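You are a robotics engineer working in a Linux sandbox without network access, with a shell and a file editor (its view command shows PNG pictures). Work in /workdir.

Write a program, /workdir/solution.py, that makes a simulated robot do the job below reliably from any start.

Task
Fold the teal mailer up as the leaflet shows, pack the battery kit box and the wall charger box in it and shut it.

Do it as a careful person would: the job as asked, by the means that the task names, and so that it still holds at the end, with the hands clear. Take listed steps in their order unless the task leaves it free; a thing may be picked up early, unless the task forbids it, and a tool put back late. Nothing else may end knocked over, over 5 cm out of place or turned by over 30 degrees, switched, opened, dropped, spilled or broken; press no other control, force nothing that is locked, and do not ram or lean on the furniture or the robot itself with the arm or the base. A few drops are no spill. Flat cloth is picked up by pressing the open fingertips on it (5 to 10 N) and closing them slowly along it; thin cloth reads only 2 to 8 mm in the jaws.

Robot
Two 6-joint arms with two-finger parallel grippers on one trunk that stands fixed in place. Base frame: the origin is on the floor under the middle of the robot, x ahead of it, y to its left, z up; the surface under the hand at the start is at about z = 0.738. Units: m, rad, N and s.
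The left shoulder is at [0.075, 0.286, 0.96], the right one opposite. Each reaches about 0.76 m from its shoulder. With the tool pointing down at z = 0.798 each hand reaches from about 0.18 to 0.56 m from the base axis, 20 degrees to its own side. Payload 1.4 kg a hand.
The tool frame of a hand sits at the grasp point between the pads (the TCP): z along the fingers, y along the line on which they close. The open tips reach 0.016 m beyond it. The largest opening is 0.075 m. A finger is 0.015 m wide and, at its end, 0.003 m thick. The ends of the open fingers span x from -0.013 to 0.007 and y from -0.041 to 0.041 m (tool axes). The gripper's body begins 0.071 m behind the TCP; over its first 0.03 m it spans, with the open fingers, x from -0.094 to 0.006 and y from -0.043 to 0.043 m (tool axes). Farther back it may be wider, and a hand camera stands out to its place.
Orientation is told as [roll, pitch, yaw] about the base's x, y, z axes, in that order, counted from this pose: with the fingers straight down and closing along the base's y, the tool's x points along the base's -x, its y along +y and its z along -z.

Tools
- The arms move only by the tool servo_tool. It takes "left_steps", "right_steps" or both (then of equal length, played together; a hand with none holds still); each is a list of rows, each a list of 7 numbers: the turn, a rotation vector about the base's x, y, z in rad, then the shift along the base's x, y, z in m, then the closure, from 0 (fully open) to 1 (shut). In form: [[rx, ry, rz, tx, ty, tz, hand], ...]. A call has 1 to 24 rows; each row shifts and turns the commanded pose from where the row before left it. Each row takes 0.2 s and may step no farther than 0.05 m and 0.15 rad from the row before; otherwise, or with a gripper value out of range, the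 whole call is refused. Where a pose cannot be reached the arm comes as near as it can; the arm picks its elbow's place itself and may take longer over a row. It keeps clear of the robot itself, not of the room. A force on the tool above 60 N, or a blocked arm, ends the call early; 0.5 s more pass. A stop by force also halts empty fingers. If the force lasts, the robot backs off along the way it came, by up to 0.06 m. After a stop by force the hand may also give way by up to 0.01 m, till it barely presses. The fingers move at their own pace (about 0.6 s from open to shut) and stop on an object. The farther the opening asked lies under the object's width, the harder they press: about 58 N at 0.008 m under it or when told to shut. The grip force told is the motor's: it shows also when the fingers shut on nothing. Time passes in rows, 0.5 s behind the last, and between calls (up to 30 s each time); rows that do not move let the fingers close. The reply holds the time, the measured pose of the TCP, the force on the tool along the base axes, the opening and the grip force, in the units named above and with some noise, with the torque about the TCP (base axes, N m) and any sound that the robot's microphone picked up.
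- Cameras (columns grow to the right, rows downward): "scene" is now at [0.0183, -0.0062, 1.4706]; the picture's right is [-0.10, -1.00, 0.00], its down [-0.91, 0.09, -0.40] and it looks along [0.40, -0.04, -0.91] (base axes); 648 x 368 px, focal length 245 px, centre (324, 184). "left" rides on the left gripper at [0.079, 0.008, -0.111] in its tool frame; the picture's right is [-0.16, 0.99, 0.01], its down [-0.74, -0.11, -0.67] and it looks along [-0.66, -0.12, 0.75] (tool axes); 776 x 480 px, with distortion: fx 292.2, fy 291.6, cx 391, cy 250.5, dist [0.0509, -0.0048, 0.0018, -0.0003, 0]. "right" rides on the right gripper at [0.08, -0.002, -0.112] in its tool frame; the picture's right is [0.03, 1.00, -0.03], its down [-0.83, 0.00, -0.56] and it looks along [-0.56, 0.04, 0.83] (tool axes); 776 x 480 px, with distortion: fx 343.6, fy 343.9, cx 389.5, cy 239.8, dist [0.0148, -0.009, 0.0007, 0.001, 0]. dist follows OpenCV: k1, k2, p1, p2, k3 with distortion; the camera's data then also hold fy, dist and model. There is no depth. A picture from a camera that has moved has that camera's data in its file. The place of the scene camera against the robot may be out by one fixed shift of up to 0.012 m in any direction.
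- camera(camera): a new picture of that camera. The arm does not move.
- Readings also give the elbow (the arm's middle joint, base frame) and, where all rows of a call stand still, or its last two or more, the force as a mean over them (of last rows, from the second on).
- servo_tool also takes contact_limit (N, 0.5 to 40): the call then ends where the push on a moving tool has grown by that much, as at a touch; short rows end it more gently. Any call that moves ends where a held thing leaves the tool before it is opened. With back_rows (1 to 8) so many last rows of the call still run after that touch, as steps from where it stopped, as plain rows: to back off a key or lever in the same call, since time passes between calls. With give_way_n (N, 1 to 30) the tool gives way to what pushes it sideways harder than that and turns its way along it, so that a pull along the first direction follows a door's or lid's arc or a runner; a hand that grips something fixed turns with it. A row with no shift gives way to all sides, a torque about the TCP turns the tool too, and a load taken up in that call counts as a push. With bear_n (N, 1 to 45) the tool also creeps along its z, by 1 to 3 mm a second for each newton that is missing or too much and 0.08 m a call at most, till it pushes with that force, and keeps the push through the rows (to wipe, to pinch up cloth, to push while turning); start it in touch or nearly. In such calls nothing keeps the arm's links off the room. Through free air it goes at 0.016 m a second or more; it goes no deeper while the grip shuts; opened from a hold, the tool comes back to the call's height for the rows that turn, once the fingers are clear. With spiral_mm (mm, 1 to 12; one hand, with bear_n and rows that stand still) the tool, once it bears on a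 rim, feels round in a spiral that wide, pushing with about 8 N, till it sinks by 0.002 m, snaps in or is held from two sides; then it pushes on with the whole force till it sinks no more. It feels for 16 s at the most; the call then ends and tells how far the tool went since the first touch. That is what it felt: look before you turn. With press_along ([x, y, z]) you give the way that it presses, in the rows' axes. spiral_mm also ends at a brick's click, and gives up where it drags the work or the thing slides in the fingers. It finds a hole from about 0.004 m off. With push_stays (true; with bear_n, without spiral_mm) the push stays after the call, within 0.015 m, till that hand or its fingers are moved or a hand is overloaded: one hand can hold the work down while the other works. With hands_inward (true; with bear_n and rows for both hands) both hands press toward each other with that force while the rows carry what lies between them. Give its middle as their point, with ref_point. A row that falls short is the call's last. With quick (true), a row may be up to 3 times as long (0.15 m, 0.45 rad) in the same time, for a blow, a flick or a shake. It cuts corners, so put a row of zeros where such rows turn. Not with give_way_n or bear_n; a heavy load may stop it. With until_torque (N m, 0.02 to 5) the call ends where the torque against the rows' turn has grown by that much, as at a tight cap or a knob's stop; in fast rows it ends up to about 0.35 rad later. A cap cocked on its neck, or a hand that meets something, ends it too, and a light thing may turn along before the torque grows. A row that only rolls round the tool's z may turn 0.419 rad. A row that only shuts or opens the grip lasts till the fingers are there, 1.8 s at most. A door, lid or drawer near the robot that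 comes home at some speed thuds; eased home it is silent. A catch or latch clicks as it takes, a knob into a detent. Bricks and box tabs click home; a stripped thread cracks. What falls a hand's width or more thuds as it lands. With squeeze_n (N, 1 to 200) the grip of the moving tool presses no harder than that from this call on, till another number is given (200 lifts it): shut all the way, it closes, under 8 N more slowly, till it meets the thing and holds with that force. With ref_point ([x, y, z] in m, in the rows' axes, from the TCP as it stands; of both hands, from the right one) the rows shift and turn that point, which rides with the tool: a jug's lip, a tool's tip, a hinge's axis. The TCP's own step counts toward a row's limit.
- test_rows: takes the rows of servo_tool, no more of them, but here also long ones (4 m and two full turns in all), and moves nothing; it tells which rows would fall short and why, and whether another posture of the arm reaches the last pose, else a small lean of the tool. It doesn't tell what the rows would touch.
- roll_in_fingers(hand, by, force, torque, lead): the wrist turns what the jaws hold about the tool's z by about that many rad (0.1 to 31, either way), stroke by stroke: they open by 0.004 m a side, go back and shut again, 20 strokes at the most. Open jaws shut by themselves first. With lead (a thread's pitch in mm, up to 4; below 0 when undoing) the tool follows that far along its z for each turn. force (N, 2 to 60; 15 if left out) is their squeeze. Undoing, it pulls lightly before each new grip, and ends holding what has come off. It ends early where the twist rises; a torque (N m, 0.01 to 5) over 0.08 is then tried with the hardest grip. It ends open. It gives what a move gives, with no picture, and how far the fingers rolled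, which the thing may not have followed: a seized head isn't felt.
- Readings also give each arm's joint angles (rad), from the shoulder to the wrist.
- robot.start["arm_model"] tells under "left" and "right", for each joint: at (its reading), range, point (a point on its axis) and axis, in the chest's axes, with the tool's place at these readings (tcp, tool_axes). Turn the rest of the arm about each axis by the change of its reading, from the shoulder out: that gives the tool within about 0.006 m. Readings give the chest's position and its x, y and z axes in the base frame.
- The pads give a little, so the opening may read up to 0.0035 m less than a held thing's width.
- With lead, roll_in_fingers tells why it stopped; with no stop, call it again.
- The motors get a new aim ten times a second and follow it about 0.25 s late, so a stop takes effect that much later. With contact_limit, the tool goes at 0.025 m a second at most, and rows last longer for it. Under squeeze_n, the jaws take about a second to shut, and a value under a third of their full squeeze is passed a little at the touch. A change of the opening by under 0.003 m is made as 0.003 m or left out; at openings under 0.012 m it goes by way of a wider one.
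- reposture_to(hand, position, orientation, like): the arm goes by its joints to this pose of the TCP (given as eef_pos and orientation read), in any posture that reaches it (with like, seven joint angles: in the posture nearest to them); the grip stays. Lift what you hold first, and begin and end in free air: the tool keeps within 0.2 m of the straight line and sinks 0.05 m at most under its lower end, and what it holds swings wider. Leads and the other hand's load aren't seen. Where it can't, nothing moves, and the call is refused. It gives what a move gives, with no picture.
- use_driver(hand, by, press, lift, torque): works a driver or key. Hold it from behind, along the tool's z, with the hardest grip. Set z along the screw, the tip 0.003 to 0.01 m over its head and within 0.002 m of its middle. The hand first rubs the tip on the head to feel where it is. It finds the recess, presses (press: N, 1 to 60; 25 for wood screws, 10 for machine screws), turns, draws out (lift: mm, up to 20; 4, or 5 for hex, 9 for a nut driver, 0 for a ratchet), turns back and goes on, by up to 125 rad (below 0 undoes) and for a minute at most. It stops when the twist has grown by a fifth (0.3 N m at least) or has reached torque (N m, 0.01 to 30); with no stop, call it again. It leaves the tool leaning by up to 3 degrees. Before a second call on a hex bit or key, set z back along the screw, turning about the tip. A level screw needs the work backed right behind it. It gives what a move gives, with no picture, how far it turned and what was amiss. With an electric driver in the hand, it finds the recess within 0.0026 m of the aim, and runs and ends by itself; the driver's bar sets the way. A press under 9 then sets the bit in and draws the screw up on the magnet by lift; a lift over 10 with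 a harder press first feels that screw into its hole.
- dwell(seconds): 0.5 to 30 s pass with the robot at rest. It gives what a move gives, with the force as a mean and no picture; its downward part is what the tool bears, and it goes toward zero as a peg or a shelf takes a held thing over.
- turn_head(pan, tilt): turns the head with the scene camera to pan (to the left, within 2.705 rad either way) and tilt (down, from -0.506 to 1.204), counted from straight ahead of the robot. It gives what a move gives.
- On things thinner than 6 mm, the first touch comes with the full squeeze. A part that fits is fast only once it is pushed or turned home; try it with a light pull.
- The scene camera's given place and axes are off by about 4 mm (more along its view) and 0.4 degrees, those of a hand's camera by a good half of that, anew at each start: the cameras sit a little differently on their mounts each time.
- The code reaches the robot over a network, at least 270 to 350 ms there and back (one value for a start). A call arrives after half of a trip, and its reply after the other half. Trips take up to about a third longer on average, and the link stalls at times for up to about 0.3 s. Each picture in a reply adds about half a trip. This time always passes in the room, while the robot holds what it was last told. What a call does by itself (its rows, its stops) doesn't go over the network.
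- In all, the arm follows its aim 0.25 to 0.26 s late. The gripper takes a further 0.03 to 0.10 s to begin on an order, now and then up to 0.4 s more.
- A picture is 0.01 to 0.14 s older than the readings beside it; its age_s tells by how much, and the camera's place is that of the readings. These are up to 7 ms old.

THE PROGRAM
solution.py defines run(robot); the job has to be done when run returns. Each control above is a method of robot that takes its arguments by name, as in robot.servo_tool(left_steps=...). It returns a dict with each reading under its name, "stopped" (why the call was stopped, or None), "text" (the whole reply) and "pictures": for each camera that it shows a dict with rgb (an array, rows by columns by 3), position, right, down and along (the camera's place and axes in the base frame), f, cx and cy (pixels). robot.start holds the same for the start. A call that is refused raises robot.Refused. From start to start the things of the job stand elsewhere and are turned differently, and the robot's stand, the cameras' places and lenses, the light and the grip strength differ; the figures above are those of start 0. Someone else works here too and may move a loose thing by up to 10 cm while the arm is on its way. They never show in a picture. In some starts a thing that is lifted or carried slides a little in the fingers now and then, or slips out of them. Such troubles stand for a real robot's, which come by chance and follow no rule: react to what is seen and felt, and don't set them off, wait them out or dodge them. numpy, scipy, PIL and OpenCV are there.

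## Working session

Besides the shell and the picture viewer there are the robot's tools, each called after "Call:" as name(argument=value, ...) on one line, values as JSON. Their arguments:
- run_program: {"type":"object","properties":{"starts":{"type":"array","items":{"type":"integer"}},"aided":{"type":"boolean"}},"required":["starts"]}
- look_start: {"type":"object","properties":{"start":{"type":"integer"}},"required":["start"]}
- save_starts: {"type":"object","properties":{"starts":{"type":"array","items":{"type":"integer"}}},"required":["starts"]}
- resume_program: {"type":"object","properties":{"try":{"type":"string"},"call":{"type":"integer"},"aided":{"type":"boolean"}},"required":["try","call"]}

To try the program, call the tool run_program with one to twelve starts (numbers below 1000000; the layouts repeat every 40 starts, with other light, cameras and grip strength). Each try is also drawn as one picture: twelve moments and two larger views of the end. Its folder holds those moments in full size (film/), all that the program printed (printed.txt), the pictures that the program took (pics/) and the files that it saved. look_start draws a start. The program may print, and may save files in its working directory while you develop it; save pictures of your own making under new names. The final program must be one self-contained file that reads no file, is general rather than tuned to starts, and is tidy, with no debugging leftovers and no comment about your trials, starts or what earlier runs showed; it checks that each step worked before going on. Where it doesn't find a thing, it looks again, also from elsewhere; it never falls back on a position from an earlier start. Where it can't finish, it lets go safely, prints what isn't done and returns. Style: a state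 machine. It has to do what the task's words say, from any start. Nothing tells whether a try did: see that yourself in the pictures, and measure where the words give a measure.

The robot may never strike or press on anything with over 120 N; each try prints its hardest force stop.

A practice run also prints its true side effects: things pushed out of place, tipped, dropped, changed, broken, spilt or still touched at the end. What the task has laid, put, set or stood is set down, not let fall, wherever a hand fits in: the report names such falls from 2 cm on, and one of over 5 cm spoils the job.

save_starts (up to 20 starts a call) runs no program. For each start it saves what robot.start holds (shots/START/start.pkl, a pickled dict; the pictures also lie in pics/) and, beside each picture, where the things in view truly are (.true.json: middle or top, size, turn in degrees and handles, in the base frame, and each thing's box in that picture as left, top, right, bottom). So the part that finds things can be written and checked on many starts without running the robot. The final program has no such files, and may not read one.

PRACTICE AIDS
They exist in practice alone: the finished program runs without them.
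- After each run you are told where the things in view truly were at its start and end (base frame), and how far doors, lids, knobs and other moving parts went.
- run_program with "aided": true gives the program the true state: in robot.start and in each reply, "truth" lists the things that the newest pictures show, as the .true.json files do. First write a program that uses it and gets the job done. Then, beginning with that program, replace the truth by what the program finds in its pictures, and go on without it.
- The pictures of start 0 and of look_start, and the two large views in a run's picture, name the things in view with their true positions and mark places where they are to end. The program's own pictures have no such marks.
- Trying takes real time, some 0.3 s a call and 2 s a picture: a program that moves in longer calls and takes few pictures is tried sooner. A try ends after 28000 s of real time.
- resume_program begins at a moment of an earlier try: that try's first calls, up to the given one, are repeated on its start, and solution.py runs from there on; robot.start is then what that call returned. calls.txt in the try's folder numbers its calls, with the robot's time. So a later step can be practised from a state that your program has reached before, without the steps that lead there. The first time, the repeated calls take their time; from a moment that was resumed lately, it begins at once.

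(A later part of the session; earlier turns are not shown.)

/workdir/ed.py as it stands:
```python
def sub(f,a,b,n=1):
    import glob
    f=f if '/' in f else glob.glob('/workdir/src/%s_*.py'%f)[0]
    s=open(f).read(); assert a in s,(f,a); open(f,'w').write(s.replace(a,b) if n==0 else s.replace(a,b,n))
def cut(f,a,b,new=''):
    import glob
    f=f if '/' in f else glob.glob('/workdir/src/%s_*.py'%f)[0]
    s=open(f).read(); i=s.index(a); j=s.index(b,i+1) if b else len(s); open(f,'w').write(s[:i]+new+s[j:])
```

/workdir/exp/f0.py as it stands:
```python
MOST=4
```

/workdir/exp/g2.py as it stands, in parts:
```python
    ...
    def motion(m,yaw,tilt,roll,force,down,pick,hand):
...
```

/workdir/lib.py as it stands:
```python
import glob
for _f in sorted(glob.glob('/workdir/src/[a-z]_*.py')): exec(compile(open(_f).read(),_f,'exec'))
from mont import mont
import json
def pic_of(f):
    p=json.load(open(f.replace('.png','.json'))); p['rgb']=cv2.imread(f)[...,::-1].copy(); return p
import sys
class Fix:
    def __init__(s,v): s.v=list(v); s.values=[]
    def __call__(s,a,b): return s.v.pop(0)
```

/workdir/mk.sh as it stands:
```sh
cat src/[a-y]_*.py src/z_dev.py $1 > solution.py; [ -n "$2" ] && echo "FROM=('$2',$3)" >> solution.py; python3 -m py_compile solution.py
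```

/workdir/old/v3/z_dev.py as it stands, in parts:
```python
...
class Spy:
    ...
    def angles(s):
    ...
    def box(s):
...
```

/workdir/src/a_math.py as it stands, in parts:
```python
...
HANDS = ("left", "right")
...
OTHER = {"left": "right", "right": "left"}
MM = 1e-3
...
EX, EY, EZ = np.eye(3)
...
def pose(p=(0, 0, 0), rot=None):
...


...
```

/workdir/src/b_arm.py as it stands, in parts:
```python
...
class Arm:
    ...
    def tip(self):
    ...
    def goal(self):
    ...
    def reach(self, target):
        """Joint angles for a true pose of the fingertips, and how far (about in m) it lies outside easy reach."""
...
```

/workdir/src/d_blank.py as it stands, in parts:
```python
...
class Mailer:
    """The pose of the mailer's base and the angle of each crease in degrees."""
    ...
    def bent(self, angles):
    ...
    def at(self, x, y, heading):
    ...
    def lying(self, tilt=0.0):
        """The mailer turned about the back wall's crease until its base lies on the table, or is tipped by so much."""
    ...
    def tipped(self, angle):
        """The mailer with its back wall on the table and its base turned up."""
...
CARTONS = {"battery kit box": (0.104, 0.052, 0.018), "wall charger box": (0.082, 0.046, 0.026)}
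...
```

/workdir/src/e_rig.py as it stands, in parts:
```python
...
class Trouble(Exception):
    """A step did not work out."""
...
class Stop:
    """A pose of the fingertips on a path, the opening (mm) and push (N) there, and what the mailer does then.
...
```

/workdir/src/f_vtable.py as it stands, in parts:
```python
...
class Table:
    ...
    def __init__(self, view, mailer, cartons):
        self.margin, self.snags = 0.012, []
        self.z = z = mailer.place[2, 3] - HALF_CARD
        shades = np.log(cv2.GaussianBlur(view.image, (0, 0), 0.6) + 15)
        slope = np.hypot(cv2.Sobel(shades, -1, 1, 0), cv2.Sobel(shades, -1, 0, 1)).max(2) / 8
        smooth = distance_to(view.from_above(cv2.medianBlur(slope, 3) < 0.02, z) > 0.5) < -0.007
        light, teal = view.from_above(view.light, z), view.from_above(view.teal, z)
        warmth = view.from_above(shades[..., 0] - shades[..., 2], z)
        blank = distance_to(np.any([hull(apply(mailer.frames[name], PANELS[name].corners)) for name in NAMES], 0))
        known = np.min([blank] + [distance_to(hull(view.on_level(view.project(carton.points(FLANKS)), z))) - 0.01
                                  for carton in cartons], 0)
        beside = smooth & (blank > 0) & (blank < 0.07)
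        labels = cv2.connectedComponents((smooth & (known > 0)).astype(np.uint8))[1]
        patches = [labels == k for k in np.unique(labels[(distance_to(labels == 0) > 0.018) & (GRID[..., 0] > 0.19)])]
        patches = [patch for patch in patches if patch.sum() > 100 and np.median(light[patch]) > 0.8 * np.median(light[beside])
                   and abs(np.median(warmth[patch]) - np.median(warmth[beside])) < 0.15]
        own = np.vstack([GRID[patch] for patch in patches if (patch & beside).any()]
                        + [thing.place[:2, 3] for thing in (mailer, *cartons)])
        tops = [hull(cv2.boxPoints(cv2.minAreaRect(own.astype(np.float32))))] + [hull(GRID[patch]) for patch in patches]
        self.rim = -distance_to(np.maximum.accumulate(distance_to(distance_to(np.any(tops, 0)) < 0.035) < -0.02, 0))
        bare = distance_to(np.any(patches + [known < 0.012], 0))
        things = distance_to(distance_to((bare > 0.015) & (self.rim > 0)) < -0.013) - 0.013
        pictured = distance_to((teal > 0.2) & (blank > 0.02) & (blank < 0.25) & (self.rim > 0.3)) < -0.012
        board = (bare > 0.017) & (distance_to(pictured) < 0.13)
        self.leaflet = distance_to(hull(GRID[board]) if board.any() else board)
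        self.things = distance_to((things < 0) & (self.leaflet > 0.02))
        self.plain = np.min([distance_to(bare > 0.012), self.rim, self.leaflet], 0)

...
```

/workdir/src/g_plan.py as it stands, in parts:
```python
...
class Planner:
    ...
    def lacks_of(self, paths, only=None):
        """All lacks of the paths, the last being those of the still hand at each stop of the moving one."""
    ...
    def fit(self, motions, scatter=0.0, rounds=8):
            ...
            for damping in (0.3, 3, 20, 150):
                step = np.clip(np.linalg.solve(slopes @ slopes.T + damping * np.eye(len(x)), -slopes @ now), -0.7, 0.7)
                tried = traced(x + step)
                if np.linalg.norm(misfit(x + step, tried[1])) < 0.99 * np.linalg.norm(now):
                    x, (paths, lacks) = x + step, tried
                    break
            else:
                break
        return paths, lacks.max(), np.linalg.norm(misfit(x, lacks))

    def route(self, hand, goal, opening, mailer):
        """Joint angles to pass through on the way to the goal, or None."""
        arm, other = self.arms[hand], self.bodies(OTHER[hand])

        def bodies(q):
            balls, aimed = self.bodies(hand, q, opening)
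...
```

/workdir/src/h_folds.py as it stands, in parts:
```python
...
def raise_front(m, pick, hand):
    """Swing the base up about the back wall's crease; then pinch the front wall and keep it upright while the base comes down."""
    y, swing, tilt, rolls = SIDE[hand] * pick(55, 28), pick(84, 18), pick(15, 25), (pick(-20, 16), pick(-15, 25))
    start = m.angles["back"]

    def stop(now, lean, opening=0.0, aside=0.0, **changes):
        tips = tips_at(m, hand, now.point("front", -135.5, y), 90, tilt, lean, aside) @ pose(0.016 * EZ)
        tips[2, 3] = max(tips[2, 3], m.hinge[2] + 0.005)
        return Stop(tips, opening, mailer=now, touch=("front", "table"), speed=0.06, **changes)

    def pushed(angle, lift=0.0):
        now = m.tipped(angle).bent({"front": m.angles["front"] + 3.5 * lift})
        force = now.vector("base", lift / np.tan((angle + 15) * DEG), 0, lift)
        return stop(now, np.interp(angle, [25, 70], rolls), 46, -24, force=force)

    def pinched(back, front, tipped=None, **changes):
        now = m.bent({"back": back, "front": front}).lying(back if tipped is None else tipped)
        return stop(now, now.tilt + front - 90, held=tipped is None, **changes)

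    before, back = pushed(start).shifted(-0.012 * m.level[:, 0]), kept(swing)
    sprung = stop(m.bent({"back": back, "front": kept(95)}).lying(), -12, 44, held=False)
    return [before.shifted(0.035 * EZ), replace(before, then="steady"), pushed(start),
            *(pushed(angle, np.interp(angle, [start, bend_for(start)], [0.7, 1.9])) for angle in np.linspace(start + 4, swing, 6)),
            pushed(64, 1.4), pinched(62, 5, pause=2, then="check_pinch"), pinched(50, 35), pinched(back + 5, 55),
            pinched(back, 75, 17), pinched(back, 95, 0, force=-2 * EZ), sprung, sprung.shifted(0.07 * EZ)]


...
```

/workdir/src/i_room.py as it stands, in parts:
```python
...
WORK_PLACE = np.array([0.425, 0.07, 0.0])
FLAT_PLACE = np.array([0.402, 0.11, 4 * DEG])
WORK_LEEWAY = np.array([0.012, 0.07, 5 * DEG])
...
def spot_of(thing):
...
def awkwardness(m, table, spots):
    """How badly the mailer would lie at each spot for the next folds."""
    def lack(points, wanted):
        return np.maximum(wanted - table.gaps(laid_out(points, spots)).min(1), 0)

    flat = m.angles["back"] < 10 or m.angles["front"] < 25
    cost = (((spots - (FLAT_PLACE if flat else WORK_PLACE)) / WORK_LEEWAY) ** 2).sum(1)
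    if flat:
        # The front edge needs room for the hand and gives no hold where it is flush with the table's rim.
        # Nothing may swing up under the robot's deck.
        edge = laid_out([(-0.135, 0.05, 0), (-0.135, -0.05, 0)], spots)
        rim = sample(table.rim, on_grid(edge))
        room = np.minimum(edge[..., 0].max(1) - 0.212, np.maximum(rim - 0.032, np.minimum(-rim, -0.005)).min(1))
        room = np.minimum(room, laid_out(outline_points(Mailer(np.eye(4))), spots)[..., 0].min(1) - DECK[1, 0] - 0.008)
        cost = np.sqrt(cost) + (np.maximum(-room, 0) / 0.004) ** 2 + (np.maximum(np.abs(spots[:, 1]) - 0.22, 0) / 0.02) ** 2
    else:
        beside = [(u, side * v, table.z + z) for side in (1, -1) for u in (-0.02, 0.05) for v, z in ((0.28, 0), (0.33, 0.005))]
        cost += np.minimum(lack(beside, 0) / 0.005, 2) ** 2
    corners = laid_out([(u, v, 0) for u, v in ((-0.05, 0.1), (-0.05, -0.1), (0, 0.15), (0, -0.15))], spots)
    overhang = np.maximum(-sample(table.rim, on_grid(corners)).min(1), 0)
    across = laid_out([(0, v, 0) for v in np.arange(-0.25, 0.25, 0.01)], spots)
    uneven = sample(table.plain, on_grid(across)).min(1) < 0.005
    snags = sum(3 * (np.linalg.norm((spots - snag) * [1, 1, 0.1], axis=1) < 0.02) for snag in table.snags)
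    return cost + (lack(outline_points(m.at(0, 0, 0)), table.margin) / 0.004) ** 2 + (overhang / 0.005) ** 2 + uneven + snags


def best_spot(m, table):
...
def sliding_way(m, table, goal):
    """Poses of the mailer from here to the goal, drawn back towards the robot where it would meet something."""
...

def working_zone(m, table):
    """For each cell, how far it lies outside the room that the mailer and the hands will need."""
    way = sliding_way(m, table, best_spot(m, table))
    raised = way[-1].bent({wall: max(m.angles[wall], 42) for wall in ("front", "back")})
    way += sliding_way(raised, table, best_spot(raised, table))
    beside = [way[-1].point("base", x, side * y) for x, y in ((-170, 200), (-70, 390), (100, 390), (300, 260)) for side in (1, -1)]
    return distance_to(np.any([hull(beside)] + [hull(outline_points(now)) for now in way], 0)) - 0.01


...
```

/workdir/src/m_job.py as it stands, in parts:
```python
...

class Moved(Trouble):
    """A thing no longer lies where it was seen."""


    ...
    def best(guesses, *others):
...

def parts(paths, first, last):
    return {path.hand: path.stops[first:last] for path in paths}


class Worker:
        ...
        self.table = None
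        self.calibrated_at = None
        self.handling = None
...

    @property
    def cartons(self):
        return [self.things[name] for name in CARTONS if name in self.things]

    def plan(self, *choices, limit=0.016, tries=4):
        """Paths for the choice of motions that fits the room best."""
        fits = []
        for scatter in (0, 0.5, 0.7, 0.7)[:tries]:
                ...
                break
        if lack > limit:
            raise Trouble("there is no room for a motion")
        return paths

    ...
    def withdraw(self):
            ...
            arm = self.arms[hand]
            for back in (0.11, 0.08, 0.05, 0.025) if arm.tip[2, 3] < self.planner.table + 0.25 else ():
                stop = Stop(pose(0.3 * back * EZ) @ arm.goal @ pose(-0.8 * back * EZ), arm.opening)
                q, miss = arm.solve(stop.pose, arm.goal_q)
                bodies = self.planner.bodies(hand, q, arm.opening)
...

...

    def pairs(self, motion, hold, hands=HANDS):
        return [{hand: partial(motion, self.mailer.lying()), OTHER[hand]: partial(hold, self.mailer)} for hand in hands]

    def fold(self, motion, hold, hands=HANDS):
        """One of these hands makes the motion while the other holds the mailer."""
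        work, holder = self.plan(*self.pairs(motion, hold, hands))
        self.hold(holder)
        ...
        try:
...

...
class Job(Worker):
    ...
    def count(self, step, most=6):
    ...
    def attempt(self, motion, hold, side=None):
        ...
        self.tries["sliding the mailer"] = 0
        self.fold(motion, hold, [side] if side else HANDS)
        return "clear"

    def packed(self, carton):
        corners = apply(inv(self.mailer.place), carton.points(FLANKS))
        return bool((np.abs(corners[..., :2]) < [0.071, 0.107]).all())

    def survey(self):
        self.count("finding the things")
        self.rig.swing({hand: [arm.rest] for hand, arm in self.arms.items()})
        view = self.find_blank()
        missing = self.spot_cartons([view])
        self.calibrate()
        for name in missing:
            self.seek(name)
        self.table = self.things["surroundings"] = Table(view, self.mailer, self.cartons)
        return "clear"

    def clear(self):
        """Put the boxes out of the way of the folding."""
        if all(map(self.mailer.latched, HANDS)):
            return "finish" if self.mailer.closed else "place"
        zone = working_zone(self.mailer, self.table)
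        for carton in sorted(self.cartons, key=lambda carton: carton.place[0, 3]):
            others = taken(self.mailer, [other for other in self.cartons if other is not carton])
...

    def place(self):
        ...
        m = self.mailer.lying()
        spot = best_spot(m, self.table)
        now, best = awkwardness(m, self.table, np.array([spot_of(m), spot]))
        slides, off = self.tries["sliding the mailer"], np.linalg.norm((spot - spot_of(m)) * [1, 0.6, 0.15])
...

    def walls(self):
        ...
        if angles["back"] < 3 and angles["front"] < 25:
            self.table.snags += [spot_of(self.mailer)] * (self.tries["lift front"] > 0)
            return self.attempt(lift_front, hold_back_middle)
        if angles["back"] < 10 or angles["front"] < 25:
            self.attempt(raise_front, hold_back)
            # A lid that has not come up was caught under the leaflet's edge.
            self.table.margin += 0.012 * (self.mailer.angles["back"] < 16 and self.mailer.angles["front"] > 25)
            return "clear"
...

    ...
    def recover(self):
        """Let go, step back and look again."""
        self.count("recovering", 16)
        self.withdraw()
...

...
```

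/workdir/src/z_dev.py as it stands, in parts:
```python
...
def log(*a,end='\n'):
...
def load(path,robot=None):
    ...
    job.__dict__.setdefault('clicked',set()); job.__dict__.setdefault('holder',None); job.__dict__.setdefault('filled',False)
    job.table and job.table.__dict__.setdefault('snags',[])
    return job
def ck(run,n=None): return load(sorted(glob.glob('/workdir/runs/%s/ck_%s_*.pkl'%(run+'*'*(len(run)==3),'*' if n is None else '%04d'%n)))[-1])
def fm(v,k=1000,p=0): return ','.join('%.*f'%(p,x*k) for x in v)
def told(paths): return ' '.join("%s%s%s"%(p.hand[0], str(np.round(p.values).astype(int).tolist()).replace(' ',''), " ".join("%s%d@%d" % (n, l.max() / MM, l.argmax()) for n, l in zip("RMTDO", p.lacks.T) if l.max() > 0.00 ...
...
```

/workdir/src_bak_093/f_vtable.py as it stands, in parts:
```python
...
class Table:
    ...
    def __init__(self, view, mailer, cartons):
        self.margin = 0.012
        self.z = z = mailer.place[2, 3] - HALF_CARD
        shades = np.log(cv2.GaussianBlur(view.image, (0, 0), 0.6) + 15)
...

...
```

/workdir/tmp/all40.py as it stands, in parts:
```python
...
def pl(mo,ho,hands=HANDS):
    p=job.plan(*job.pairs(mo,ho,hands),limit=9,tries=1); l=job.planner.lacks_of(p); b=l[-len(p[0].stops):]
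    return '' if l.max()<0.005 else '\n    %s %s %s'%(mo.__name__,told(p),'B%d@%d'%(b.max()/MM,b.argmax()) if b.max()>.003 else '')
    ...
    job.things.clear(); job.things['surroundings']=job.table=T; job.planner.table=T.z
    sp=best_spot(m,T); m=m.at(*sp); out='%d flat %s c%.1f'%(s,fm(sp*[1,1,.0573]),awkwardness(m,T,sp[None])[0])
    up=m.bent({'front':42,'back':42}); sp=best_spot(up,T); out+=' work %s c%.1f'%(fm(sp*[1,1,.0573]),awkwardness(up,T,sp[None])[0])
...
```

```bash
cd /workdir && python3 - <<'E'
from ed import *
sub('h',"pick(84, 18), pick(15, 25)","pick(74, 8), pick(15, 25)")
sub('d','''    @property
    def closed(self):''','''    @property
    def flat(self):
        return self.angles["back"] < 10 or self.angles["front"] < 25

    @property
    def closed(self):''')
sub('i','''    flat = m.angles["back"] < 10 or m.angles["front"] < 25
    cost = (((spots - (FLAT_PLACE if flat else WORK_PLACE)) / WORK_LEEWAY) ** 2).sum(1)
    if flat:''','''    cost = (((spots - (FLAT_PLACE if m.flat else WORK_PLACE)) / WORK_LEEWAY) ** 2).sum(1)
    if m.flat:''')
cut('i',"    snags = sum(","    return cost + (lack",'''    snags = sum(weight * np.exp(-(((spots - snag) / [0.025, 0.04, 0.15]) ** 2).sum(1)) for snag, weight in table.snags[m.flat].items())
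''')
sub('src/f_vtable.py',"self.margin, self.snags = 0.012, []","self.margin = 0.012\n        self.snags = {flat: Counter() for flat in (True, False)}")
sub('z',"job.table and job.table.__dict__.setdefault('snags',[])","if job.table and not isinstance(job.table.__dict__.get('snags'),dict): job.table.snags={True:Counter(),False:Counter()}")
sub('m','angles["back"] < 10 or angles["front"] < 25:\n            self.attempt','self.mailer.flat:\n            self.attempt')
sub('m','''            self.table.snags += [spot_of(self.mailer)] * (self.tries["lift front"] > 0)
''','''            self.shun_spot(3 * (self.tries["lift front"] > 0))
''')
sub('m','''class Moved(Trouble):''','''class Cramped(Trouble):
    """There is no room for a motion."""


class Moved(Trouble):''')
sub('m','''    def plan(self, *choices, limit=0.016, tries=4):
        """Paths for the choice of motions that fits the room best."""
        fits = []''','''    def best_fit(self, choices, tries):
        """Paths for the choice of motions that fits the room best, and their lack of room."""
        fits = []''')
sub('m','''                break
        if lack > limit:
            raise Trouble("there is no room for a motion")''','''                break
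        return paths, lack

    def plan(self, *choices, limit=0.016, tries=4):
        paths, lack = self.best_fit(choices, tries)
        if lack > limit:
            raise Cramped("there is no room for a motion")''')
sub('z','raise Trouble("there is no room','raise Cramped("there is no room')
cut('m','    def pairs(self','    def fold(self')
sub('m','''def parts(paths''','''def pairs(m, motion, hold, hands=HANDS):
    return [{hand: partial(motion, m.lying()), OTHER[hand]: partial(hold, m)} for hand in hands]


def parts(paths''')
sub('m',"self.plan(*self.pairs(motion, hold, hands))","self.plan(*pairs(self.mailer, motion, hold, hands))")
sub('m','''        self.fold(motion, hold, [side] if side else HANDS)
        return "clear"
''','''        try:
            self.fold(motion, hold, [side] if side else HANDS)
        except Cramped:
            self.shun_spot(10)
            raise
        return "clear"

    def shun_spot(self, weight):
        self.table.snags[self.mailer.flat][tuple(spot_of(self.mailer))] += weight

    def choose_spot(self):
        """The best spot for the mailer; while it is flat, the first folds are planned there beforehand."""
        m, snags = self.mailer.lying(), self.table.snags[True]
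        while (spot := tuple(best_spot(m, self.table))) not in snags and m.flat and len(snags) < 20:
            boxes, there = {name: self.things.pop(name) for name in CARTONS}, Mailer(m.place).at(*spot)
            lack = max(self.best_fit(choices, 1)[1] for choices in (pairs(there, lift_front, hold_back_middle),
                                                                    pairs(there.tipped(8), raise_front, hold_back)))
            snags[spot] = np.clip((lack - 0.005) / 0.002, 0, 4) ** 2
            self.things.update(boxes)
        return np.array(spot)
''')
sub('m',"        zone = working_zone(self.mailer, self.table)\n","        zone = working_zone(self.mailer, self.table, self.choose_spot())\n")
sub('m',"        spot = best_spot(m, self.table)\n        now, best","        spot = self.choose_spot()\n        now, best")
sub('i',"def working_zone(m, table):","def working_zone(m, table, spot):")
sub('i',"    way = sliding_way(m, table, best_spot(m, table))\n    raised","    way = sliding_way(m, table, spot)\n    raised")
cut('m','''            for back in (0.11, 0.08''','''                q, miss =''','''            ways = 0.3 * EZ - 0.8 * arm.goal[:3, 2], EZ + 0.1 * EX
            for back, way in product((0.11, 0.08, 0.05, 0.025), ways) if arm.tip[2, 3] < self.planner.table + 0.25 else ():
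                stop = Stop(pose(back * way) @ arm.goal, arm.opening)
''')
sub('m','self.count("recovering", 16)','self.count("recovering", 24)')
sub('tmp/all40.py',"job.pairs(mo,ho,hands)","pairs(job.mailer,mo,ho,hands)")
sub('tmp/all40.py',"sp=best_spot(m,T); m=m.at(*sp); out=","job.mailer=m; job.things.update(dict.fromkeys(CARTONS)); t=time.time(); sp=job.choose_spot(); [job.things.pop(n) for n in CARTONS]; print('%.0fs'%(time.time()-t),[(fm(np.multiply(k,[1,1,.0573])),round(float(v))) for k,v in T.snags[True].items()]); m=m.at(*sp); out=")
E
cat > tmp/q3.py <<'E'
from lib import *
job=ck('109_start12',370)
def pl(mo,ho,hands=HANDS):
    p=job.plan(*pairs(job.mailer,mo,ho,hands),limit=9,tries=2); l=job.planner.lacks_of(p); b=l[-len(p[0].stops):]
    print('%s %s %s'%(mo.__name__,told(p),'B%d@%d'%(b.max()/MM,b.argmax()) if b.max()>.003 else ''))
pl(lean_lid,hold_wall,['right'])
job.mailer=job.mailer.bent({'lid':-4,'right inner':20}); pl(fold_side,hold_inside,['right']); pl(lift_side,hold_inside,['right'])
job=ck('109_start12',158); job.mailer=job.mailer.bent({'back':11}); pl(raise_back,hold_base)
E
export OMP_NUM_THREADS=1 OPENBLAS_NUM_THREADS=1; (timeout 500 python3 tmp/all40.py "0,1,5,9" x > tmp/a0.txt 2>&1 & python3 - < tmp/q3.py; timeout 400 python3 tmp/all40.py "10,18,12" x > tmp/a1.txt 2>&1; wait); cat tmp/a0.txt tmp/a1.txt
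```

```text
lean_lid r[240,61,88,30,-36] l[-30,42,25] 
fold_side r[5,7,34,47] l[-10,40,47,25,2] B3@19
lift_side r[-3,21] l[-12,33,38,24,5] 
raise_back l[184,138,-2,29,50,173,128,8,24,71]T12@1 r[5,0,61,25,-21] 
12s [('325,145,20', 16), ('345,10,36', 0)]
0 flat 345,10,36 c13.5 work 425,70,0 c0.0
8s [('365,160,0', 0)]
1 flat 365,160,0 c4.3 work 425,130,0 c0.7
9s [('375,160,4', 0)]
5 flat 375,160,4 c2.7 work 425,100,0 c0.2
8s [('395,160,4', 0)]
9 flat 395,160,4 c2.5 work 425,70,0 c0.0
15s [('405,220,-16', 15), ('375,145,8', 0)]
10 flat 375,145,8 c5.0 work 425,70,-4 c2.0
7s [('325,70,-24', 1)]
18 flat 325,70,-24 c21.0 work 395,85,0 c10.5
9s [('355,85,4', 0)]
12 flat 355,85,4 c4.4 work 425,160,0 c1.7
```

```bash
cd /workdir && sed -i 's/self.angles\["back"\] < 10 or/self.angles["back"] < 12 or/' src/d_blank.py && sed -i 's/self.mailer.angles\["back"\] < 16 and/self.mailer.angles["back"] < 12 and/' src/m_job.py && echo "MOST=6" > exp/f0.py && sh mk.sh exp/f0.py && cat > lg.sh <<'E'
for d in "$@"; do for f in runs/$d/log.txt runs/${d}_*/log.txt; do [ -f $f ] || continue; echo "== $f"; sed 's/ [lr][TI]=[-0-9()]*//g; s/  */ /g; s/stopped in row.*the held thing left the tool.*/LEFT/; s/ hand out of reach.*row [0-9]*: / OOR /; s/; the commanded pose.*//; s/ [0-9]s$//; s/^In state /!! /' $f | grep -v "true *$" | grep -v '^cal' | cut -c1-170 | awk '{k=$0; sub(/^ *\[[0-9]*\]/,"",k); if(k==p&&/OOR/)next; p=k; if($2=="saw"){$1="";$2="";printf " >%s",$0}else printf "\n%s",$0}END{print ""}' | sed 's/  */ /g'; done; done
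E
cat > sm.sh <<'E'
# very short: step names, lacks, results and troubles
sh lg.sh "$@" | sed 's/\([lr]\)\[[-0-9,]*\]/\1/g; s/ PLAN//; s/> 0\.[89][0-9]/>/g; s/ [0-9]*s\( \|$\)/ /' | grep -v '^ box.*[0-9] $\|^$' | awk '/^==|^!!|^END/{printf "\n%s\n",$0;next}{printf "%s; ",$0}' | sed 's/  */ /g' | grep -v '^$'
E
```

```text
(no output)
```

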